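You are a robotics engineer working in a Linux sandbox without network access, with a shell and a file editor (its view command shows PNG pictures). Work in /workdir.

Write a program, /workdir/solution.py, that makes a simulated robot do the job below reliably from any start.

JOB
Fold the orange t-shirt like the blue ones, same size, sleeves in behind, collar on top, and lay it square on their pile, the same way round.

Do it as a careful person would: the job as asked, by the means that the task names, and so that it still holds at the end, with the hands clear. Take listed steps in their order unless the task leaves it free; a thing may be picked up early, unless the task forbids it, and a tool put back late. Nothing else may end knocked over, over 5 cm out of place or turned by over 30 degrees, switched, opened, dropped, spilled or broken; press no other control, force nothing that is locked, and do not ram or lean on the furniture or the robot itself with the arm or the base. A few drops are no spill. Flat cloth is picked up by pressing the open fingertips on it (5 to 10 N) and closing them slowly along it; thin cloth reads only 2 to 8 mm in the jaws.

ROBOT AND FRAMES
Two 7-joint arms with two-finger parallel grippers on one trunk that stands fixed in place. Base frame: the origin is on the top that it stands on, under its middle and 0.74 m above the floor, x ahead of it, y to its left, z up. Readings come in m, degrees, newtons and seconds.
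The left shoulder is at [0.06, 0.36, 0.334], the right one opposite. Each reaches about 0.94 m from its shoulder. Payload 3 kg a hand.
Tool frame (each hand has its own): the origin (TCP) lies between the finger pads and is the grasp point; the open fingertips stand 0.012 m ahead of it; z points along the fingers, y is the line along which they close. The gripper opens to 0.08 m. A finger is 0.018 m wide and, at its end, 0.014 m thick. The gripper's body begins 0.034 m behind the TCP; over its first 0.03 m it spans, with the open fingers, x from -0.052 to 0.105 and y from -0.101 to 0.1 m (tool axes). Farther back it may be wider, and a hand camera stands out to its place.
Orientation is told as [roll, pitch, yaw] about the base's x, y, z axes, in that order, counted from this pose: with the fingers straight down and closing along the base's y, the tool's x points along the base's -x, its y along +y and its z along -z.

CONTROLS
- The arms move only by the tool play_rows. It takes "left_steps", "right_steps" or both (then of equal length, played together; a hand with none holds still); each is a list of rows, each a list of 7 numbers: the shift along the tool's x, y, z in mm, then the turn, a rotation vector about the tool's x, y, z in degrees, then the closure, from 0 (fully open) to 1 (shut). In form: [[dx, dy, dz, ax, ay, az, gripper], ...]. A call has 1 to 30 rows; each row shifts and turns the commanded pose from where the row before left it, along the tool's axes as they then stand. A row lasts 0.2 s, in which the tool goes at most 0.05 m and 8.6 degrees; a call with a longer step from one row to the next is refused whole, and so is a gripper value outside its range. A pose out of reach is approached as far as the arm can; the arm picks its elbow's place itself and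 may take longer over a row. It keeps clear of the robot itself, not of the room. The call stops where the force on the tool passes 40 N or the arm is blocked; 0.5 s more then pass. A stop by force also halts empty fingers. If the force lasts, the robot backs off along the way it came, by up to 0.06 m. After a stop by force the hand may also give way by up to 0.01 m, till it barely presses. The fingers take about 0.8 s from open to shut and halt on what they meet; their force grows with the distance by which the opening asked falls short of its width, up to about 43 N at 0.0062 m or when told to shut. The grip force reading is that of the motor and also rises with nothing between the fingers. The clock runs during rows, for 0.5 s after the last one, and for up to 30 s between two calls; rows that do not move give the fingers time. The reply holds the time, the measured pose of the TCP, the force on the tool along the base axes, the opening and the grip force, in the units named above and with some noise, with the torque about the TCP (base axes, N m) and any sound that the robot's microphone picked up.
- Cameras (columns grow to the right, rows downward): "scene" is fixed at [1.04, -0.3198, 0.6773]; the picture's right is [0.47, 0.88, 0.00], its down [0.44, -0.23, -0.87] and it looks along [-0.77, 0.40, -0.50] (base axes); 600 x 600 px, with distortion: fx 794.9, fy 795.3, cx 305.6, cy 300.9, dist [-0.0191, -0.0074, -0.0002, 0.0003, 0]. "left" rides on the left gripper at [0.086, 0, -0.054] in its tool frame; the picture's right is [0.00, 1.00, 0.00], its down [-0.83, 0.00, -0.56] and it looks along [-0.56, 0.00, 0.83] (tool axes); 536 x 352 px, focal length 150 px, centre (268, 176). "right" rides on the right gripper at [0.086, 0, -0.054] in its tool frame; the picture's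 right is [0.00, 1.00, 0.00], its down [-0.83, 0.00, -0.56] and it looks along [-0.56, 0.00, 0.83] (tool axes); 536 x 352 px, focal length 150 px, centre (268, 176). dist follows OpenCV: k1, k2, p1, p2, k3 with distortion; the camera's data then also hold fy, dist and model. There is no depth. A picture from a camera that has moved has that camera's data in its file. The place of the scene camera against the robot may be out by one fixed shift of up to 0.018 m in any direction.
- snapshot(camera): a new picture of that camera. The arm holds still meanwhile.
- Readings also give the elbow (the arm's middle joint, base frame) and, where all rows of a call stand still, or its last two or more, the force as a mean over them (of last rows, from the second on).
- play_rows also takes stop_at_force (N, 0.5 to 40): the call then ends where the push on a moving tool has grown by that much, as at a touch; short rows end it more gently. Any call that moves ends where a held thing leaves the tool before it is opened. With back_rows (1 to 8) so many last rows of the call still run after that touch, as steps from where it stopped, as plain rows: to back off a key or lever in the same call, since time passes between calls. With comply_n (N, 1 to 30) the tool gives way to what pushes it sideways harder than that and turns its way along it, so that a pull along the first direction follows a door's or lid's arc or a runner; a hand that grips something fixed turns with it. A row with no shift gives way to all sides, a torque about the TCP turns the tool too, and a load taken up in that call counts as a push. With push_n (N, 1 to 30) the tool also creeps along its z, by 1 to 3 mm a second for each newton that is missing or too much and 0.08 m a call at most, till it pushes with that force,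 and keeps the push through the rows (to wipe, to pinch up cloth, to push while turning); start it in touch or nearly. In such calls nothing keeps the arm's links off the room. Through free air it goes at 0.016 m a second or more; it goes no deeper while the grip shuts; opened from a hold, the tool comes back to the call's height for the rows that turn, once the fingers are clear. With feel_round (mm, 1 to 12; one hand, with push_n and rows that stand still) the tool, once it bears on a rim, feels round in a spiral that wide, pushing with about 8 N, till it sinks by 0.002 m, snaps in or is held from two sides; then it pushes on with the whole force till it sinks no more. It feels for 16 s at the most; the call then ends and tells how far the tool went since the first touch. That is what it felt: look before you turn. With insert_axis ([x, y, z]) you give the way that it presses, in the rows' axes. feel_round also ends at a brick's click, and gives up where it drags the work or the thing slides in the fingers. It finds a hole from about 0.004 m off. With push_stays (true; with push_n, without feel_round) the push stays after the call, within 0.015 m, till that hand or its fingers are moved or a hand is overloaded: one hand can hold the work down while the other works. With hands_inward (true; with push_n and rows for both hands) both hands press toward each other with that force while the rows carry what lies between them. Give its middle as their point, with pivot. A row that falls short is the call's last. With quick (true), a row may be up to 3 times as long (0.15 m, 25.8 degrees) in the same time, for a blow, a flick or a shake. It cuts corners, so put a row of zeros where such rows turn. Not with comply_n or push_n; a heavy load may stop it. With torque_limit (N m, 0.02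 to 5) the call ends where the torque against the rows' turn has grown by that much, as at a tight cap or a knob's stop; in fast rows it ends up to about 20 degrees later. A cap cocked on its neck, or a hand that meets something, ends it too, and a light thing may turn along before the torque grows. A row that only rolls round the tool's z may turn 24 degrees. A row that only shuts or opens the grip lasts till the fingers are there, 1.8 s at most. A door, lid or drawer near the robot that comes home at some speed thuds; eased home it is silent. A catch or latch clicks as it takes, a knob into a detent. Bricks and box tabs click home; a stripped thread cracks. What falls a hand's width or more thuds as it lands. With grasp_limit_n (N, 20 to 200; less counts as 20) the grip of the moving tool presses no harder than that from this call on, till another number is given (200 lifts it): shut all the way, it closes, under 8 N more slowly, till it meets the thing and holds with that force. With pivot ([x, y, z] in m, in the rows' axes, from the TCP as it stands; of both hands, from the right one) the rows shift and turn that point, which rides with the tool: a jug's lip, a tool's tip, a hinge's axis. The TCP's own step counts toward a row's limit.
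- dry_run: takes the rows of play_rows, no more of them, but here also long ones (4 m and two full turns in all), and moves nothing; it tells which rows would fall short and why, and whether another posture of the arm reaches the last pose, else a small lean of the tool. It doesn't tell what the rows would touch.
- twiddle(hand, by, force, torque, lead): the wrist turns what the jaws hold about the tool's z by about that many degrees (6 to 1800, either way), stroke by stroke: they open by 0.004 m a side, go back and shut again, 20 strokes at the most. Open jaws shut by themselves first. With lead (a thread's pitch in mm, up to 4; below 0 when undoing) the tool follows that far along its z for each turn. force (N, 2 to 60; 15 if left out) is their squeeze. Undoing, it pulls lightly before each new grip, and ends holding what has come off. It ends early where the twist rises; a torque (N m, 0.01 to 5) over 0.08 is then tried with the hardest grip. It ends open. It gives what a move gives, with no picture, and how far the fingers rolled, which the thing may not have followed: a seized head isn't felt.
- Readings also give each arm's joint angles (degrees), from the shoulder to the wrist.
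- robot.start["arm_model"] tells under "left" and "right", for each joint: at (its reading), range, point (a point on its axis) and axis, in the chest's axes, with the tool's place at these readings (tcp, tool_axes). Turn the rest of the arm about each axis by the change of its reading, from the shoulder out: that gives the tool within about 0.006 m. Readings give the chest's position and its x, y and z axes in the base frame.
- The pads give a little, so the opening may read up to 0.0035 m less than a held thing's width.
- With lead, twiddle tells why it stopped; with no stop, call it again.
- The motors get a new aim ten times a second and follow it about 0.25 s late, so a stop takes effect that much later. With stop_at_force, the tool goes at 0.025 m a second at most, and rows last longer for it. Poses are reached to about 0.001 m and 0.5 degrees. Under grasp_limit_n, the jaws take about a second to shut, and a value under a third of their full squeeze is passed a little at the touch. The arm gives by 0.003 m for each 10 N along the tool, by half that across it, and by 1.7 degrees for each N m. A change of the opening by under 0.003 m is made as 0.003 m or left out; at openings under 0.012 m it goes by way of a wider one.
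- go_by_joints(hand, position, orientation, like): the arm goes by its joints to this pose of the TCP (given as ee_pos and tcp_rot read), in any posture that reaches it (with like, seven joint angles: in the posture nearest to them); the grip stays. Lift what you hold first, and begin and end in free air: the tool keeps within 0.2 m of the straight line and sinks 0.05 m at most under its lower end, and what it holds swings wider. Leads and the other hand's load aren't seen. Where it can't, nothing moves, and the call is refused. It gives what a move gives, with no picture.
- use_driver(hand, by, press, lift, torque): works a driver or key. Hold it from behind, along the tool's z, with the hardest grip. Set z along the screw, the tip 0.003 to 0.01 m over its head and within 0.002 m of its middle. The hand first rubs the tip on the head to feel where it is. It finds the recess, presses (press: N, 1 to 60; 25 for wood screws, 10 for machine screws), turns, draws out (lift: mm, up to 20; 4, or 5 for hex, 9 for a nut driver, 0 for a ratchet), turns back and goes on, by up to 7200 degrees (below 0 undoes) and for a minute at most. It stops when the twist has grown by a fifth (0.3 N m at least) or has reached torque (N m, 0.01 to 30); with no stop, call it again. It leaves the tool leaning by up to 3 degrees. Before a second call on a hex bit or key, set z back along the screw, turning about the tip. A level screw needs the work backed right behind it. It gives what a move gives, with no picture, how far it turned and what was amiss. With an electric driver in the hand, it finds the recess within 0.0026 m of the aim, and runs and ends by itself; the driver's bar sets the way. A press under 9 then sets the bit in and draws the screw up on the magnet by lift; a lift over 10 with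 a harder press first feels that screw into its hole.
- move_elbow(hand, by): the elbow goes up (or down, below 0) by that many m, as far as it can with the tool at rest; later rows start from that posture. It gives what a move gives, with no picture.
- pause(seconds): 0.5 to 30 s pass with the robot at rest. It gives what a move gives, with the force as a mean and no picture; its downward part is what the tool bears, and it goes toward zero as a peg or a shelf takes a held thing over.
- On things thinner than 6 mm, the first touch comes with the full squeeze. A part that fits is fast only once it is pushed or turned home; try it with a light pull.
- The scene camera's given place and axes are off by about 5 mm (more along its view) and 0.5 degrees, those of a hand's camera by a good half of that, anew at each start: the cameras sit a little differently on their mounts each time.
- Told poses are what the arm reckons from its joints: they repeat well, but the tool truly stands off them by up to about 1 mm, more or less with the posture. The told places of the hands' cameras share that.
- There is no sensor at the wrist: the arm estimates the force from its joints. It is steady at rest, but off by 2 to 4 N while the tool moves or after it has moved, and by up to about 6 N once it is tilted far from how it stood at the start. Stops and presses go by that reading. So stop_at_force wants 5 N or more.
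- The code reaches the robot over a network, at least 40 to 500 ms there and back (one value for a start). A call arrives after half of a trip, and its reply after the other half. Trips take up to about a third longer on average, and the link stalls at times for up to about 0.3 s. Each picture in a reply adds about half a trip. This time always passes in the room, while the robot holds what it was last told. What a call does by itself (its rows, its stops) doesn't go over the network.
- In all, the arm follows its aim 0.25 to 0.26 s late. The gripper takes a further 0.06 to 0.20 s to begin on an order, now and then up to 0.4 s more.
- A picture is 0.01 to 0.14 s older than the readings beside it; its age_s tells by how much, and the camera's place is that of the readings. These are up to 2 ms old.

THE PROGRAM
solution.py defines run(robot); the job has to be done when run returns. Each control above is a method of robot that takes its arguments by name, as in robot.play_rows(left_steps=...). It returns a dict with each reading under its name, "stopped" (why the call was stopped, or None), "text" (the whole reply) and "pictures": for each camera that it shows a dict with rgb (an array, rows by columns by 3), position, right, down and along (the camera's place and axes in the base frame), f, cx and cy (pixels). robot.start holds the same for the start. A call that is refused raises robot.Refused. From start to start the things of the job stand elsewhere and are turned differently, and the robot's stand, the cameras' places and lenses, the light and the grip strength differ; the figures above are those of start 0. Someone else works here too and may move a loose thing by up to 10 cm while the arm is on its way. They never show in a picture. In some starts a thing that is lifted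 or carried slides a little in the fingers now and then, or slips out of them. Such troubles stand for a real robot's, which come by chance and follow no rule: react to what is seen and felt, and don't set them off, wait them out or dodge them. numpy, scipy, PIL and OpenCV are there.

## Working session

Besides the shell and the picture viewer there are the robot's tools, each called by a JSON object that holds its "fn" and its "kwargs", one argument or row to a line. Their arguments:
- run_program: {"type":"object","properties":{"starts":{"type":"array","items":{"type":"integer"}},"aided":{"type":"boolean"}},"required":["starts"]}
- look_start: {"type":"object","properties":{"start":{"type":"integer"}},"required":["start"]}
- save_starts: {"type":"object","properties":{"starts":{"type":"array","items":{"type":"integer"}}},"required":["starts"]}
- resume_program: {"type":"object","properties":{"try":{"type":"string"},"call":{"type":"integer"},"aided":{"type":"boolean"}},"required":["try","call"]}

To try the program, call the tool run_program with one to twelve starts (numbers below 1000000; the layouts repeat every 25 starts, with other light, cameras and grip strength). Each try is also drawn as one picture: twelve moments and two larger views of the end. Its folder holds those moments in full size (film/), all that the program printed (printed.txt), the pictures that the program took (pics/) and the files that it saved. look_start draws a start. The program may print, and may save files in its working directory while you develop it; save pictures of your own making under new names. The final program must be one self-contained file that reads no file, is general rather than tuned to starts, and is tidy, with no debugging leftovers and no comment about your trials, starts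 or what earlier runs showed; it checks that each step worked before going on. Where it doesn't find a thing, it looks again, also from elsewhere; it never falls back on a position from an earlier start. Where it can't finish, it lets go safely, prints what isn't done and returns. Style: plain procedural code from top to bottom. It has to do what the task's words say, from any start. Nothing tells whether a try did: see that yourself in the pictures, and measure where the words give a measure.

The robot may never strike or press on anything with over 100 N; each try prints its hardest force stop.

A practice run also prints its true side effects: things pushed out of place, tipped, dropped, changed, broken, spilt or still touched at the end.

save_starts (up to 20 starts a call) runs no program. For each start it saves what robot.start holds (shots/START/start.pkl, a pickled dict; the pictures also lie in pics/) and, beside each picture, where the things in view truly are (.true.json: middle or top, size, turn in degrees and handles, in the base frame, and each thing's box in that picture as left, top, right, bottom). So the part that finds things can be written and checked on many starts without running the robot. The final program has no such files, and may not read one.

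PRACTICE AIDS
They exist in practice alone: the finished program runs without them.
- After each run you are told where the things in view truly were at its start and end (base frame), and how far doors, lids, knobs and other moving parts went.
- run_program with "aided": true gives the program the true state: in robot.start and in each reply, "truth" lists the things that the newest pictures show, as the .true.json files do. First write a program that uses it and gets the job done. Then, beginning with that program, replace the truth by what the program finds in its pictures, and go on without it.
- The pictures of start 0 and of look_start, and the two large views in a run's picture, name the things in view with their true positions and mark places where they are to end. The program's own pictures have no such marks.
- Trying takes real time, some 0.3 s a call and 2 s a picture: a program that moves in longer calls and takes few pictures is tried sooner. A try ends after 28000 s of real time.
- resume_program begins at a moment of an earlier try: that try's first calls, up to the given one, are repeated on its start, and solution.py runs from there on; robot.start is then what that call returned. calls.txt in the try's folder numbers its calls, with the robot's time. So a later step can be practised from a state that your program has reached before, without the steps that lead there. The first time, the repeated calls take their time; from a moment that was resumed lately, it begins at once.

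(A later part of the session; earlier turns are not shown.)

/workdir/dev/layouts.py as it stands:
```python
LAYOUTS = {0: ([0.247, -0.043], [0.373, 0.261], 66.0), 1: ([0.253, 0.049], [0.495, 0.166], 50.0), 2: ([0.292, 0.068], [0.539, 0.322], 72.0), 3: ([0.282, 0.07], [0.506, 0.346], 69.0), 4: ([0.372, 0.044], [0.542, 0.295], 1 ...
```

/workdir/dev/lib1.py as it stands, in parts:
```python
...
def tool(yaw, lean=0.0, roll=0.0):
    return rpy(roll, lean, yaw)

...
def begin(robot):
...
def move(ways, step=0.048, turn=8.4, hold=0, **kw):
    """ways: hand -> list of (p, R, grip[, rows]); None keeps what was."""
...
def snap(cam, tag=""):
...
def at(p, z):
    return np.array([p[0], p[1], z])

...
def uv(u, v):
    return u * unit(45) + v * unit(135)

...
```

```bash
cd /workdir/dev; cat > e21.py <<'EOF'
def run(robot):
    begin(robot)
    move({"left": [([0.53, 0.32, 0.36], tool(-90, 8), 0)], "right": [(at(uv(0.30, -0.15), 0.42), tool(45, 20), 0)]})
    snap("right", "a"); snap("left", "a")
EOF
cat layouts.py lib1.py e21.py > ../solution.py
```

```text
(no output)
```

{"fn": "run_program", "kwargs": {
  "starts": [0,1,4,7,8,10,12,15,16,17,18,22],
  "aided": true
}}

```text
start 0: the program ran to its end; ended at 3 s after 3 calls; force stops 0; side effects: none; picture: runs/028_start0/film.png
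truly, at the start (base frame, m): orange t-shirt middle [0.247, -0.043, 0.026], its own corners (two of the hem, then the upper outer ends) [[0.24, -0.026, 0.001], [0.221, -0.09, 0.001], [0.211, -0.131, 0.005], [0.254, 0.055, 0.001]], the middle of its top edge [0.164, -0.123, 0.001], 24% lying open; folded blue t-shirt middle [0.373, 0.261, 0.031], turned 66.0 degrees; folded blue t-shirt middle [0.365, 0.271, 0.01], turned 63.0 degrees
truly, at the end (base frame, m): orange t-shirt middle [0.247, -0.043, 0.026], its own corners (two of the hem, then the upper outer ends) [[0.24, -0.026, 0.001], [0.221, -0.09, 0.001], [0.211, -0.131, 0.005], [0.254, 0.055, 0.001]], the middle of its top edge [0.164, -0.123, 0.001], 24% lying open; folded blue t-shirt middle [0.373, 0.261, 0.031], turned 66.0 degrees; folded blue t-shirt middle [0.365, 0.271, 0.01], turned 63.0 degrees

start 1: the program ran to its end; ended at 5 s after 3 calls; force stops 0; side effects: none; picture: runs/028_start1/film.png
truly, at the start (base frame, m): orange t-shirt middle [0.253, 0.049, 0.026], its own corners (two of the hem, then the upper outer ends) [[0.247, 0.068, 0.001], [0.223, 0.006, 0.001], [0.207, -0.034, 0.005], [0.271, 0.147, 0.001]], the middle of its top edge [0.162, -0.021, 0.001], 24% lying open; folded blue t-shirt middle [0.495, 0.166, 0.031], turned 50.0 degrees; folded blue t-shirt middle [0.489, 0.179, 0.01], turned 47.0 degrees
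truly, at the end (base frame, m): orange t-shirt middle [0.253, 0.049, 0.026], its own corners (two of the hem, then the upper outer ends) [[0.247, 0.068, 0.001], [0.223, 0.006, 0.001], [0.207, -0.034, 0.005], [0.271, 0.147, 0.001]], the middle of its top edge [0.162, -0.021, 0.001], 24% lying open; folded blue t-shirt middle [0.495, 0.166, 0.031], turned 50.0 degrees; folded blue t-shirt middle [0.489, 0.179, 0.01], turned 47.0 degrees

start 4: the program ran to its end; ended at 5 s after 3 calls; force stops 0; side effects: none; picture: runs/028_start4/film.png
truly, at the start (base frame, m): orange t-shirt middle [0.372, 0.044, 0.026], its own corners (two of the hem, then the upper outer ends) [[0.368, 0.062, 0.001], [0.339, 0.002, 0.001], [0.322, -0.036, 0.005], [0.396, 0.14, 0.001]], the middle of its top edge [0.277, -0.021, 0.001], 24% lying open; folded blue t-shirt middle [0.542, 0.295, 0.031], turned 17.0 degrees; folded blue t-shirt middle [0.544, 0.303, 0.01], turned 14.0 degrees
truly, at the end (base frame, m): orange t-shirt middle [0.372, 0.044, 0.026], its own corners (two of the hem, then the upper outer ends) [[0.368, 0.062, 0.001], [0.339, 0.002, 0.001], [0.322, -0.036, 0.005], [0.396, 0.14, 0.001]], the middle of its top edge [0.277, -0.021, 0.001], 24% lying open; folded blue t-shirt middle [0.542, 0.295, 0.031], turned 17.0 degrees; folded blue t-shirt middle [0.544, 0.303, 0.01], turned 14.0 degrees

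start 7: the program ran to its end; ended at 4 s after 3 calls; force stops 0; side effects: none; picture: runs/028_start7/film.png
truly, at the start (base frame, m): orange t-shirt middle [0.428, 0.144, 0.026], its own corners (two of the hem, then the upper outer ends) [[0.416, 0.159, 0.001], [0.417, 0.092, 0.001], [0.417, 0.05, 0.005], [0.408, 0.241, 0.001]], the middle of its top edge [0.371, 0.045, 0.001], 24% lying open; folded blue t-shirt middle [0.665, 0.395, 0.031], turned 38.0 degrees; folded blue t-shirt middle [0.669, 0.412, 0.01], turned 35.0 degrees
truly, at the end (base frame, m): orange t-shirt middle [0.428, 0.144, 0.026], its own corners (two of the hem, then the upper outer ends) [[0.416, 0.159, 0.001], [0.417, 0.092, 0.001], [0.417, 0.05, 0.005], [0.408, 0.241, 0.001]], the middle of its top edge [0.371, 0.045, 0.001], 24% lying open; folded blue t-shirt middle [0.665, 0.395, 0.031], turned 38.0 degrees; folded blue t-shirt middle [0.669, 0.412, 0.01], turned 35.0 degrees

start 8: the program ran to its end; ended at 4 s after 3 calls; force stops 0; side effects: none; picture: runs/028_start8/film.png
truly, at the start (base frame, m): orange t-shirt middle [0.27, -0.017, 0.026], its own corners (two of the hem, then the upper outer ends) [[0.262, 0.0, 0.001], [0.247, -0.066, 0.001], [0.239, -0.107, 0.005], [0.272, 0.082, 0.001]], the middle of its top edge [0.192, -0.102, 0.001], 24% lying open; folded blue t-shirt middle [0.356, 0.254, 0.031], turned 35.0 degrees; folded blue t-shirt middle [0.36, 0.27, 0.01], turned 32.0 degrees
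truly, at the end (base frame, m): orange t-shirt middle [0.27, -0.017, 0.026], its own corners (two of the hem, then the upper outer ends) [[0.262, 0.0, 0.001], [0.247, -0.066, 0.001], [0.239, -0.107, 0.005], [0.272, 0.082, 0.001]], the middle of its top edge [0.192, -0.102, 0.001], 24% lying open; folded blue t-shirt middle [0.356, 0.254, 0.031], turned 35.0 degrees; folded blue t-shirt middle [0.36, 0.27, 0.01], turned 32.0 degrees

start 10: the program ran to its end; ended at 3 s after 3 calls; force stops 0; side effects: none; picture: runs/028_start10/film.png
truly, at the start (base frame, m): orange t-shirt middle [0.379, 0.113, 0.026], its own corners (two of the hem, then the upper outer ends) [[0.368, 0.128, 0.001], [0.366, 0.061, 0.001], [0.365, 0.019, 0.005], [0.362, 0.21, 0.001]], the middle of its top edge [0.319, 0.015, 0.001], 24% lying open; folded blue t-shirt middle [0.531, 0.388, 0.031], turned 56.0 degrees; folded blue t-shirt middle [0.521, 0.397, 0.01], turned 53.0 degrees
truly, at the end (base frame, m): orange t-shirt middle [0.379, 0.113, 0.026], its own corners (two of the hem, then the upper outer ends) [[0.368, 0.128, 0.001], [0.366, 0.061, 0.001], [0.365, 0.019, 0.005], [0.362, 0.21, 0.001]], the middle of its top edge [0.319, 0.015, 0.001], 24% lying open; folded blue t-shirt middle [0.531, 0.388, 0.031], turned 56.0 degrees; folded blue t-shirt middle [0.521, 0.397, 0.01], turned 53.0 degrees

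start 12: the program ran to its end; ended at 3 s after 3 calls; force stops 0; side effects: none; picture: runs/028_start12/film.png
truly, at the start (base frame, m): orange t-shirt middle [0.221, 0.063, 0.026], its own corners (two of the hem, then the upper outer ends) [[0.211, 0.078, 0.001], [0.205, 0.012, 0.001], [0.202, -0.03, 0.005], [0.21, 0.161, 0.001]], the middle of its top edge [0.155, -0.031, 0.001], 24% lying open; folded blue t-shirt middle [0.464, 0.347, 0.031], turned 20.0 degrees; folded blue t-shirt middle [0.465, 0.355, 0.01], turned 17.0 degrees
truly, at the end (base frame, m): orange t-shirt middle [0.221, 0.063, 0.026], its own corners (two of the hem, then the upper outer ends) [[0.211, 0.078, 0.001], [0.205, 0.012, 0.001], [0.202, -0.03, 0.005], [0.21, 0.161, 0.001]], the middle of its top edge [0.155, -0.031, 0.001], 24% lying open; folded blue t-shirt middle [0.464, 0.347, 0.031], turned 20.0 degrees; folded blue t-shirt middle [0.465, 0.355, 0.01], turned 17.0 degrees

start 15: the program ran to its end; ended at 4 s after 3 calls; force stops 0; side effects: none; picture: runs/028_start15/film.png
truly, at the start (base frame, m): orange t-shirt middle [0.331, 0.115, 0.026], its own corners (two of the hem, then the upper outer ends) [[0.323, 0.132, 0.001], [0.309, 0.067, 0.001], [0.301, 0.025, 0.005], [0.332, 0.214, 0.001]], the middle of its top edge [0.255, 0.03, 0.001], 24% lying open; folded blue t-shirt middle [0.529, 0.412, 0.031], turned 72.0 degrees; folded blue t-shirt middle [0.524, 0.425, 0.01], turned 69.0 degrees
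truly, at the end (base frame, m): orange t-shirt middle [0.331, 0.115, 0.026], its own corners (two of the hem, then the upper outer ends) [[0.323, 0.132, 0.001], [0.309, 0.067, 0.001], [0.301, 0.025, 0.005], [0.332, 0.214, 0.001]], the middle of its top edge [0.255, 0.03, 0.001], 24% lying open; folded blue t-shirt middle [0.529, 0.412, 0.031], turned 72.0 degrees; folded blue t-shirt middle [0.524, 0.425, 0.01], turned 69.0 degrees

start 16: the program ran to its end; ended at 3 s after 3 calls; force stops 0; side effects: none; picture: runs/028_start16/film.png
truly, at the start (base frame, m): orange t-shirt middle [0.363, 0.163, 0.026], its own corners (two of the hem, then the upper outer ends) [[0.353, 0.179, 0.001], [0.345, 0.113, 0.001], [0.341, 0.071, 0.005], [0.356, 0.261, 0.001]], the middle of its top edge [0.293, 0.071, 0.001], 24% lying open; folded blue t-shirt middle [0.578, 0.286, 0.031], turned 81.0 degrees; folded blue t-shirt middle [0.572, 0.297, 0.01], turned 78.0 degrees
truly, at the end (base frame, m): orange t-shirt middle [0.363, 0.163, 0.026], its own corners (two of the hem, then the upper outer ends) [[0.353, 0.179, 0.001], [0.345, 0.113, 0.001], [0.341, 0.071, 0.005], [0.356, 0.261, 0.001]], the middle of its top edge [0.293, 0.071, 0.001], 24% lying open; folded blue t-shirt middle [0.578, 0.286, 0.031], turned 81.0 degrees; folded blue t-shirt middle [0.572, 0.297, 0.01], turned 78.0 degrees

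start 17: the program ran to its end; ended at 3 s after 3 calls; force stops 0; side effects: none; picture: runs/028_start17/film.png
truly, at the start (base frame, m): orange t-shirt middle [0.31, 0.085, 0.026], its own corners (two of the hem, then the upper outer ends) [[0.305, 0.104, 0.001], [0.279, 0.042, 0.001], [0.264, 0.003, 0.005], [0.329, 0.182, 0.001]], the middle of its top edge [0.219, 0.016, 0.001], 24% lying open; folded blue t-shirt middle [0.537, 0.408, 0.031], turned 16.0 degrees; folded blue t-shirt middle [0.54, 0.415, 0.01], turned 13.0 degrees
truly, at the end (base frame, m): orange t-shirt middle [0.31, 0.085, 0.026], its own corners (two of the hem, then the upper outer ends) [[0.305, 0.104, 0.001], [0.279, 0.042, 0.001], [0.264, 0.003, 0.005], [0.329, 0.182, 0.001]], the middle of its top edge [0.219, 0.016, 0.001], 24% lying open; folded blue t-shirt middle [0.537, 0.408, 0.031], turned 16.0 degrees; folded blue t-shirt middle [0.54, 0.415, 0.01], turned 13.0 degrees

start 18: the program ran to its end; ended at 3 s after 3 calls; force stops 0; side effects: none; picture: runs/028_start18/film.png
truly, at the start (base frame, m): orange t-shirt middle [0.204, 0.0, 0.026], its own corners (two of the hem, then the upper outer ends) [[0.197, 0.017, 0.001], [0.178, -0.047, 0.001], [0.167, -0.087, 0.005], [0.212, 0.098, 0.001]], the middle of its top edge [0.121, -0.079, 0.001], 24% lying open; folded blue t-shirt middle [0.472, 0.183, 0.031], turned 42.0 degrees; folded blue t-shirt middle [0.473, 0.199, 0.01], turned 39.0 degrees
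truly, at the end (base frame, m): orange t-shirt middle [0.204, 0.0, 0.026], its own corners (two of the hem, then the upper outer ends) [[0.197, 0.017, 0.001], [0.178, -0.047, 0.001], [0.167, -0.087, 0.005], [0.212, 0.098, 0.001]], the middle of its top edge [0.121, -0.079, 0.001], 24% lying open; folded blue t-shirt middle [0.472, 0.183, 0.031], turned 42.0 degrees; folded blue t-shirt middle [0.473, 0.199, 0.01], turned 39.0 degrees

start 22: the program ran to its end; ended at 5 s after 3 calls; force stops 0; side effects: none; picture: runs/028_start22/film.png
truly, at the start (base frame, m): orange t-shirt middle [0.275, -0.012, 0.026], its own corners (two of the hem, then the upper outer ends) [[0.264, 0.004, 0.001], [0.257, -0.062, 0.001], [0.254, -0.104, 0.005], [0.265, 0.087, 0.001]], the middle of its top edge [0.207, -0.105, 0.001], 24% lying open; folded blue t-shirt middle [0.449, 0.184, 0.031], turned 65.0 degrees; folded blue t-shirt middle [0.44, 0.194, 0.01], turned 62.0 degrees
truly, at the end (base frame, m): orange t-shirt middle [0.275, -0.012, 0.026], its own corners (two of the hem, then the upper outer ends) [[0.264, 0.004, 0.001], [0.257, -0.062, 0.001], [0.254, -0.104, 0.005], [0.265, 0.087, 0.001]], the middle of its top edge [0.207, -0.105, 0.001], 24% lying open; folded blue t-shirt middle [0.449, 0.184, 0.031], turned 65.0 degrees; folded blue t-shirt middle [0.44, 0.194, 0.01], turned 62.0 degrees
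```

```bash
cd /workdir; ls; ls dev; cat dev/lib1.py
```

```text
dev
my
pics
runs
shots
solution.py
start0
col.py
e1.py
e10.py
e11.py
e12.py
e13.py
e14.py
e15.py
e16.py
e17.py
e18.py
e19.py
e2.py
e20.py
e21.py
e3.py
e4.py
e5.py
e6.py
e7.py
e8.py
e9.py
fr.py
ik.py
layouts.py
lib0.py
lib1.py
place.py
show.py
viz.py
import time, pickle
import numpy as np
import cv2
from scipy.spatial.transform import Rotation as Rot

DOWN = np.diag([-1.0, 1.0, -1.0])
HANDS = ("left", "right")
S = {}

def log(*a):
    with open("log.txt", "a") as f:
        print(*a, file=f)

def rpy(roll, pitch, yaw):
    return Rot.from_euler("xyz", [roll, pitch, yaw], degrees=True).as_matrix() @ DOWN

def tool(yaw, lean=0.0, roll=0.0):
    return rpy(roll, lean, yaw)

def measured(hand):
    r = S["last"]
    return np.array(r[hand + "_ee_pos"], float), rpy(*r[hand + "_tcp_rot"])

def begin(robot):
    S["robot"] = robot
    S["n"] = 0
    S["last"] = robot.start
    if "left_ee_pos" not in robot.start:
        S["last"] = robot.pause(seconds=0.5)
    S["grip"] = {h: (1.0 if S["last"][h + "_finger_force"] > 20 else max(0.0, 1 - S["last"][h + "_opening"] / 0.08)) for h in HANDS}
    S["cmd"] = {h: measured(h) for h in HANDS}

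def rows_for(start, poses, grips):
    p, R = start
    rows = []
    for (q, Q), g in zip(poses, grips):
        d = R.T @ (q - p) * 1000
        a = np.degrees(Rot.from_matrix(R.T @ Q).as_rotvec())
        rows.append([*map(float, d), *map(float, a), float(g)])
        p, R = q, Q
    return rows

def between(a, b, t):
    w = Rot.from_matrix(a[1].T @ b[1]).as_rotvec()
    return a[0] + t * (b[0] - a[0]), a[1] @ Rot.from_rotvec(w * t).as_matrix()

def extra(r):
    return [l for l in r["text"].split("\n") if not l.startswith(("left_", "right_", "chest", "clock", "left joints", "right joints"))]

def move(ways, step=0.048, turn=8.4, hold=0, **kw):
    """ways: hand -> list of (p, R, grip[, rows]); None keeps what was."""
    seq = {h: [] for h in ways}
    prev = {h: (*S["cmd"][h], S["grip"][h]) for h in ways}
    for k in range(max(len(w) for w in ways.values())):
        tgt, n = {}, 1
        for h, w in ways.items():
            e = list(w[min(k, len(w) - 1)]) + [None] * 3
            tgt[h] = (prev[h][0] if e[0] is None else np.array(e[0], float), prev[h][1] if e[1] is None else e[1], prev[h][2] if e[2] is None else e[2])
            n = max(n, (e[3] or 1) if k < len(w) else 1, np.linalg.norm(tgt[h][0] - prev[h][0]) / step,
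                    np.degrees(Rot.from_matrix(prev[h][1].T @ tgt[h][1]).magnitude()) / turn)
        n = int(np.ceil(n - 1e-9))
        for h in ways:
            seq[h] += [(*between(prev[h], tgt[h], (i + 1) / n), prev[h][2] + (tgt[h][2] - prev[h][2]) * (i + 1) / n) for i in range(n)]
        prev = tgt
    for h in ways:
        seq[h] += [seq[h][-1]] * hold
    total = len(next(iter(seq.values())))
    ok = True
    for i in range(0, total, 30):
        part = {h: seq[h][i:i + 30] for h in ways}
        args = {h + "_steps": rows_for(S["cmd"][h], [e[:2] for e in part[h]], [min(1, max(0, e[2])) for e in part[h]]) for h in ways}
        t = time.time()
        r = S["last"] = S["robot"].play_rows(**args, **kw)
        ex = extra(r)
        for h in ways:
            S["grip"][h] = part[h][-1][2]
            S["cmd"][h] = part[h][-1][:2]
            err = np.linalg.norm(measured(h)[0] - S["cmd"][h][0])
            if r["stopped"] or err > 0.012 or "push_n" in kw:
                S["cmd"][h] = measured(h)
                ok = False
        log("move", *[(h[0], r[h + "_ee_pos"], r[h + "_tcp_rot"], r[h + "_wrist_force"], r[h + "_opening"]) for h in ways], "elb %.2f" % (r["left_elbow"][1] - r["left_elbow"][0]), [[round(a) for a in r[h + "_joint angles"]] for h in ways], ex, "t", r["clock"], "real %.1f" % (time.time() - t))
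        if not ok:
            break
    return ok

def snap(cam, tag=""):
    r = S["robot"].snapshot(camera=cam)
    pic = r["pictures"][cam]
    S["n"] += 1
    pickle.dump({"pic": pic, "truth": r.get("truth"), "last": {k: v for k, v in S["last"].items() if k != "pictures"}}, open("v%03d_%s_%s.pkl" % (S["n"], cam, tag), "wb"))
    t = orange(r)
    if t:
        S["T"] = t
        log("TRUTH", tag, {k: v for k, v in t.items() if k in ("own_corners", "neck", "top_z", "lies_open")})
    return pic

def things(r):
    t = r.get("truth") or []
    return t["things"] if isinstance(t, dict) else t

def orange(r):
    for x in things(r):
        if "orange" in x["name"]:
            return x

def layout(robot):
    c = orange(robot.start)["centre"][:2]
    return min(LAYOUTS, key=lambda i: np.hypot(*(np.array(LAYOUTS[i][0]) - c)))

def unit(deg):
    return np.array([np.cos(np.radians(deg)), np.sin(np.radians(deg))])

def heading(v):
    return float(np.degrees(np.arctan2(v[1], v[0])))

def at(p, z):
    return np.array([p[0], p[1], z])

SHOULDER = {"left": np.array([0.06, 0.36, 0.334]), "right": np.array([0.06, -0.36, 0.334])}

def arm_margin(hand, p, R):
    """How far (m) the arm is from its limits with the tool at this pose."""
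    flange = np.asarray(p) - 0.207 * R[:, 2] - SHOULDER[hand]
    out = np.array([flange[0], flange[1], 0.0]) / np.hypot(flange[0], flange[1])
    side = out - (out @ R[:, 2]) * R[:, 2]
    wrist = flange - 0.088 * side / np.linalg.norm(side)
    d = np.linalg.norm(wrist)
    bend = np.arccos(np.clip((0.3266 ** 2 + d * d - 0.3928 ** 2) / (2 * 0.3266 * d), -1, 1))
    elbow = 0.3266 * np.sin(np.arctan2(wrist @ out, wrist[2]) - bend)
    return min(d - 0.245, 0.695 - d, elbow + 0.14)

def reach(hand, p, yaw):
    """Tool axes at p with this yaw, leaning no more than the arm needs."""
    out = np.asarray(p)[:2] - SHOULDER[hand][:2]
    axis = np.array([-out[1], out[0], 0.0]) / np.linalg.norm(out)
    sign = 1 if np.linalg.norm(out) < 0.55 else -1
    for lean in range(0, 46):
        R = Rot.from_rotvec(axis * np.radians(sign * lean)).as_matrix() @ tool(yaw)
        if arm_margin(hand, p, R) >= 0:
            break
    return R

def W(hand, p, z, yaw, grip=None, rows=None):
    return (at(p, z), reach(hand, at(p, z), yaw), grip, rows)

def uv(u, v):
    return u * unit(45) + v * unit(135)

def pinch(spots, width=0.05, z=0.0135, over=0.08):
    """spots: hand -> (xy, yaw)"""
    g = 1 - width / 0.08
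    ways = {}
    for h, (p, yaw) in spots.items():
        R = reach(h, at(p, z), yaw)
        top = max(over, min(S["cmd"][h][0][2], 0.2))
        ways[h] = [(at(p, top), reach(h, at(p, top), yaw), g), (at(p, z + 0.025), R), (at(p, z), R, None, 2)]
    move(ways)
    if locals().get("shut", True): move({h: [(None, None, 1.0)] for h in spots})
    return {h: S["last"][h + "_opening"] for h in spots}

def release(hands, width=0.05):
    move({h: [(None, None, 1 - width / 0.08)] for h in hands})

def look(c, tag, z=0.36, yaw=45):
    p = np.array(c) - 0.04 * unit(yaw)
    move({"left": [(at(S["cmd"]["left"][0], 0.12), None), W("left", [0.48, 0.48], 0.3, -90)], "right": [(at(S["cmd"]["right"][0], 0.12), None), (at(p, z), tool(yaw, 20), 0)]})
    return snap("right", tag)

def variant():
    import os
    return int(os.path.basename(os.getcwd()).split("_")[0])

def pair(mid, along, half, z, grip=None, rows=None):
    """Both hands either side of mid; along: heading from the right hand to the left one."""
    a = unit(along) * half
    return {"left": W("left", mid + a, z, along - 180, grip, rows), "right": W("right", mid - a, z, along, grip, rows)}

def go(pairs, **kw):
    return move({h: [p[h] for p in pairs] for h in HANDS}, **kw)

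def lay(end, way, along, half, length, zend=0.02):
    """End with the hands' middle at end, having moved along the heading way."""
    w = unit(way)
    s0 = end - w * (length + 0.03)
    go([pair(s0, along, half, length + 0.035)], hold=3)
    go([pair(s0 + w * 0.07, along, half, length - 0.015), pair(s0 + w * (0.07 + 0.5 * (length - 0.04)), along, half, 0.5 * length), pair(end, along, half, zend)], step=0.035)

def fold(spots, origin, across, k=0.8, zend=0.02, n=10):
    """spots: hand -> (xy, yaw); fold line through origin, across: heading of the motion."""
    w = unit(across)
    ways = {}
    for h, (p, yaw) in spots.items():
        r = (np.array(origin) - p) @ w
        ways[h] = [W(h, p + w * r * (1 - np.cos(t)), 0.0145 + (zend - 0.0145) * t / np.pi + k * r * np.sin(t), yaw) for t in np.linspace(0, np.pi, n + 1)[1:]]
    move(ways)

def peek(c, tag, z=0.36, yaw=45):
    p = np.array(c) - 0.07 * unit(yaw)
    move({"left": [(at(S["cmd"]["left"][0], 0.10), None), W("left", [0.42, 0.50], 0.25, -100)], "right": [(at(S["cmd"]["right"][0], 0.10), None), (at(p, z), tool(yaw, 8), 0)]})
    return snap("right", tag)

def to_rpy(R):
    return [float(a) for a in Rot.from_matrix(R @ DOWN).as_euler("xyz", degrees=True)]

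def wrap(a, mid=0.0):
    return (a - mid + 180) % 360 - 180 + mid

def goto(hand, p, R):
    az = heading(np.asarray(p)[:2] - SHOULDER[hand][:2])
    yaw = to_rpy(R)[2]
    s = -1 if hand == "left" else 1
    like = [s * az, -15, 0, 135, 0, 60, wrap(s * (az - yaw), -45)]
    r = S["last"] = S["robot"].go_by_joints(hand=hand, position=[float(x) for x in p], orientation=to_rpy(R), like=like)
    S["cmd"][hand] = measured(hand)
    log("goto", hand, r[hand + "_ee_pos"], r[hand + "_joint angles"], extra(r), "t", r["clock"])

def up(z=0.12, hands=HANDS):
    move({h: [(at(S["cmd"][h][0], z), None)] for h in hands})

def over(c, tag, z=0.40):
    """Left hand aside, right hand looks."""
    p = np.array(c) - 0.05 * unit(45)
    move({"left": [(at(S["cmd"]["left"][0], 0.12), None), W("left", [0.55, 0.40], 0.3, -90)], "right": [(at(S["cmd"]["right"][0], 0.12), None), (at(p, z), tool(45, 15), 0)]})
    return snap("right", tag)

def elbow(hand, by=0.2):
    r = S["last"] = S["robot"].move_elbow(hand=hand, by=by)
    log("elbow", hand, r[hand + "_elbow"], r[hand + "_joint angles"], extra(r), "t", r["clock"])

def press(spots, width=0.05, z=0.0135, over=0.08, want=4.0, shut=True):
    """spots: hand -> (xy, R); comes down till each hand bears on the cloth, then shuts."""
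    g = 1 - width / 0.08
    move({h: [(at(p, max(over, min(S["cmd"][h][0][2], 0.15))), R, g), (at(p, z + 0.03), R)] for h, (p, R) in spots.items()}, hold=2)
    f0 = {h: S["last"][h + "_wrist_force"][2] for h in spots}
    zs = {h: z + 0.006 for h in spots}
    for k in range(5):
        move({h: [(at(p, zs[h]), R, None, 2 if k == 0 else 1)] for h, (p, R) in spots.items()})
        f = {h: S["last"][h + "_wrist_force"][2] - f0[h] for h in spots}
        todo = [h for h in spots if f[h] < want and zs[h] > 0.0136]
        if not todo:
            break
        for h in todo:
            zs[h] = max(0.0135, zs[h] - 0.002)
    if locals().get("shut", True): move({h: [(None, None, 1.0)] for h in spots})

def arc(spots, origin, across, k=0.85, zend=0.03, n=12):
    w = unit(across)
    ways = {}
    for h, (p, R) in spots.items():
        r = (np.array(origin) - p) @ w
        ways[h] = [(at(p + w * r * (1 - np.cos(t)), 0.016 + (zend - 0.016) * t / np.pi + k * r * np.sin(t)), R) for t in np.linspace(0, np.pi, n + 1)[1:]]
    move(ways)

def to_plane(pic, px, z):
    px = np.asarray(px, float)
    rays = np.asarray(pic["along"]) + ((px[:, :1] - pic["cx"]) * np.asarray(pic["right"]) + (px[:, 1:] - pic["cy"]) * np.asarray(pic["down"])) / pic["f"]
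    c = np.asarray(pic["position"])
    return (c + rays * ((z - c[2]) / np.minimum(rays[:, 2:], -1e-3)))[:, :2]

def outline(pic, z):
    im = cv2.resize(pic["rgb"], None, fx=2, fy=2, interpolation=cv2.INTER_LINEAR).astype(float)
    r, g, b = im.transpose(2, 0, 1)
    m = ((r - g) / (r + g + 1) > 0.14) & ((r - b) / (r + b + 1) > 0.3)
    vv, uu = np.nonzero(m)
    Q = to_plane(pic, (np.c_[uu, vv] - 0.5) / 2, z)
    out = (Q[:, 0] < -0.05) | (np.abs(Q).max(1) > 0.9)
    m[vv[out], uu[out]] = False
    best = None
    for c in cv2.findContours(m.astype(np.uint8), cv2.RETR_EXTERNAL, cv2.CHAIN_APPROX_NONE)[0]:
        P = to_plane(pic, (c[:, 0] - 0.5) / 2, z).astype(np.float32)
        a = cv2.contourArea(P)
        if P[:, 0].mean() > 0.05 and np.abs(P).max() < 1 and (best is None or a > best[0]):
            best = (a, P)
    return best[1]

def rect(P, near):
    """Middle, heading (the one nearest to near), length along it, width."""
    c, (w, h), t = cv2.minAreaRect(P * 1000)
    k = round((near - t) / 90)
    return np.array(c) / 1000, t + 90 * k, (h if k % 2 else w) / 1000, (w if k % 2 else h) / 1000
```

```bash
cd /workdir/dev; cat layouts.py; cat viz.py; cat show.py; cat fr.py; cat ik.py
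```

```text
LAYOUTS = {0: ([0.247, -0.043], [0.373, 0.261], 66.0), 1: ([0.253, 0.049], [0.495, 0.166], 50.0), 2: ([0.292, 0.068], [0.539, 0.322], 72.0), 3: ([0.282, 0.07], [0.506, 0.346], 69.0), 4: ([0.372, 0.044], [0.542, 0.295], 17.0), 5: ([0.332, 0.093], [0.565, 0.317], 17.0), 6: ([0.302, 0.087], [0.498, 0.292], 39.0), 7: ([0.428, 0.144], [0.665, 0.395], 38.0), 8: ([0.27, -0.017], [0.356, 0.254], 35.0), 9: ([0.291, 0.047], [0.535, 0.321], 71.0), 10: ([0.379, 0.113], [0.531, 0.388], 56.0), 11: ([0.268, -0.036], [0.481, 0.207], 46.0), 12: ([0.221, 0.063], [0.464, 0.347], 20.0), 13: ([0.424, 0.089], [0.619, 0.354], 40.0), 14: ([0.375, 0.05], [0.59, 0.297], 45.0), 15: ([0.331, 0.115], [0.529, 0.412], 72.0), 16: ([0.363, 0.163], [0.578, 0.286], 81.0), 17: ([0.31, 0.085], [0.537, 0.408], 16.0), 18: ([0.204, 0.0], [0.472, 0.183], 42.0), 19: ([0.315, 0.08], [0.542, 0.285], 49.0), 20: ([0.304, -0.027], [0.515, 0.321], 52.0), 21: ([0.247, 0.047], [0.45, 0.21], 61.0), 22: ([0.275, -0.012], [0.449, 0.184], 65.0), 23: ([0.278, 0.087], [0.525, 0.366], 49.0), 24: ([0.335, 0.102], [0.562, 0.275], 57.0)}
import numpy as np, cv2, pickle, glob, json, sys
def project(pic, P):
    d = P - np.asarray(pic["position"])
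    z = d @ np.asarray(pic["along"])
    x = d @ np.asarray(pic["right"]) / np.maximum(z,1e-4); y = d @ np.asarray(pic["down"]) / np.maximum(z,1e-4)
    if "dist" in pic:
        k1,k2,p1,p2,k3 = pic["dist"]; r2 = np.minimum(x*x+y*y,2)
        s = 1+k1*r2+k2*r2*r2+k3*r2**3
        x,y = x*s+2*p1*x*y+p2*(r2+2*x*x), y*s+p1*(r2+2*y*y)+2*p2*x*y
    u = pic["cx"]+pic["f"]*x; v = pic["cy"]+pic.get("fy",pic["f"])*y
    u = np.where(z>1e-3,u,-1e4)
    return u,v
def top(pic, x0=-0.3,x1=1.0,y0=-0.6,y1=0.9,res=0.002,z=0.0,grid=0.1):
    xs = np.arange(x1,x0,-res); ys = np.arange(y1,y0,-res)
    X,Y = np.meshgrid(xs,ys,indexing="ij")
    u,v = project(pic,np.stack([X,Y,np.full_like(X,z)],-1))
    im = cv2.remap(np.ascontiguousarray(pic["rgb"][...,::-1]),u.astype("f4"),v.astype("f4"),cv2.INTER_CUBIC)
    if grid:
        for gx in np.arange(np.ceil(x0/grid)*grid,x1,grid):
            for gy in np.arange(np.ceil(y0/grid)*grid,y1,grid):
                c=(int(round((y1-gy)/res)),int(round((x1-gx)/res)))
                cv2.drawMarker(im,c,(255,255,255),cv2.MARKER_CROSS,5,1)
            cv2.putText(im,"%.2f"%gx,(2,int((x1-gx)/res)+4),0,0.4,(0,255,255),1)
        for gy in np.arange(np.ceil(y0/grid)*grid,y1,grid):
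            cv2.putText(im,"%.2f"%gy,(int((y1-gy)/res)-14,12),0,0.4,(0,255,255),1)
    return im
def load(p):
    if p.endswith('.png'):
        d=json.load(open(p[:-4]+'.json')); d={k:(np.array(v) if isinstance(v,list) else v) for k,v in d.items()}
        d['rgb']=cv2.imread(p)[...,::-1].copy(); return d
    return pickle.load(open(p,"rb"))["pic"]
def tile(ims,cols,scale=1.0):
    h=max(i.shape[0] for i in ims); w=max(i.shape[1] for i in ims)
    ims=[cv2.copyMakeBorder(i,0,h-i.shape[0],0,w-i.shape[1],cv2.BORDER_CONSTANT) for i in ims]
    while len(ims)%cols: ims.append(np.zeros_like(ims[0]))
    o=np.vstack([np.hstack(ims[r:r+cols]) for r in range(0,len(ims),cols)])
    return o if scale==1 else cv2.resize(o,None,fx=scale,fy=scale,interpolation=cv2.INTER_AREA if scale<1 else cv2.INTER_CUBIC)
def unit(d): return np.array([np.cos(np.radians(d)),np.sin(np.radians(d))])
def frame(pic,O,A,a0,a1,b,res=0.001,z=0.0,grid=0.05):
    aa=np.arange(a1,a0,-res); bb=np.arange(-b,b,res)
    AA,BB=np.meshgrid(aa,bb,indexing='ij')
    P=np.array(O)+AA[...,None]*unit(A)+BB[...,None]*unit(A-90)
    u,v=project(pic,np.concatenate([P,np.full_like(P[...,:1],z)],-1))
    im=cv2.remap(np.ascontiguousarray(pic["rgb"][...,::-1]),u.astype("f4"),v.astype("f4"),cv2.INTER_CUBIC)
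    if grid:
        for ga in np.arange(np.ceil(a0/grid)*grid,a1,grid):
            for gb in np.arange(np.ceil(-b/grid)*grid,b,grid):
                cv2.drawMarker(im,(int(round((gb+b)/res)),int(round((a1-ga)/res))),(255,255,255),cv2.MARKER_CROSS,5,1)
            cv2.putText(im,"%.2f"%ga,(2,int((a1-ga)/res)+4),0,0.4,(0,255,255),1)
        for gb in np.arange(np.ceil(-b/grid)*grid,b,grid):
            cv2.putText(im,"%.2f"%gb,(int((gb+b)/res)-14,12),0,0.4,(0,255,255),1)
    return im
import sys
from viz import *
# usage: show.py out cols res cx cy half files...
out,cols,res,cx,cy,half=sys.argv[1],int(sys.argv[2]),*map(float,sys.argv[3:7])
ims=[]
n=int(round(2*half/res))
for f in sys.argv[7:]:
    p=load(f)
    if 'scene' in f or 'raw' in f: 
        im=p['rgb'][...,::-1]; im=cv2.resize(im,(n,int(n*im.shape[0]/im.shape[1])),interpolation=cv2.INTER_AREA)
    else: im=top(p,x0=cx-half,x1=cx+half,y0=cy-half,y1=cy+half,res=res)
    im=np.ascontiguousarray(im); cv2.putText(im,f.split('runs/')[-1].replace('.pkl',''),(40,30),0,0.5,(255,255,255),1); ims.append(im)
cv2.imwrite(out,tile(ims,cols))
import sys
from viz import *
# usage: fr.py out cols res Ox Oy A a0 a1 b z files...
out,cols=sys.argv[1],int(sys.argv[2]); res,ox,oy,A,a0,a1,b,z=map(float,sys.argv[3:11])
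ims=[]
for f in sys.argv[11:]:
    p=load(f)
    if 'raw' in f or 'scene' in f:
        im=p['rgb'][...,::-1]; n=int(2*b/res); im=cv2.resize(im,(n,int(n*im.shape[0]/im.shape[1])),interpolation=cv2.INTER_AREA)
    else: im=frame(p,(ox,oy),A,a0,a1,b,res,z)
    im=np.ascontiguousarray(im); cv2.putText(im,f.split('runs/')[-1].replace('.pkl',''),(40,30),0,0.45,(255,255,255),1); ims.append(im)
cv2.imwrite(out,tile(ims,cols))
import numpy as np, pickle
from scipy.spatial.transform import Rotation as Rot
def fk(m,q):
    R=np.eye(3); t=np.zeros(3); ax=[]; pt=[]
    for a,p,q0,qi in zip(np.array(m['axis']),np.array(m['point']),m['at'],q):
        a=a/np.linalg.norm(a)
        ax.append(R@a); pt.append(R@p+t)
        Ri=Rot.from_rotvec(a*np.radians(qi-q0)).as_matrix()
        t=R@(p-Ri@p)+t; R=R@Ri
    tcp=R@np.array(m['tcp'])+t
    T=R@np.array(m['tool_axes']).T
    J=np.array([np.r_[np.cross(a,tcp-p),a] for a,p in zip(ax,pt)]).T
    return tcp+[0,0,0.334],T,J,np.array(pt)+[0,0,0.334]
def track(m,q,p,R,n=10,w=None,null=None):
    q=np.array(q,float)
    p0,R0,_,_=fk(m,q)
    rv=Rot.from_matrix(R@R0.T).as_rotvec()
    w=np.ones(7) if w is None else w
    for i in list(range(1,n+1))+[n,n]:
        pc,Rc,J,_=fk(m,q)
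        e=np.r_[p0+(p-p0)*i/n-pc,Rot.from_matrix(Rot.from_rotvec(rv*i/n).as_matrix()@R0@Rc.T).as_rotvec()]
        q+=np.degrees(w*np.linalg.lstsq(J*w,e,rcond=None)[0])
    return q
```

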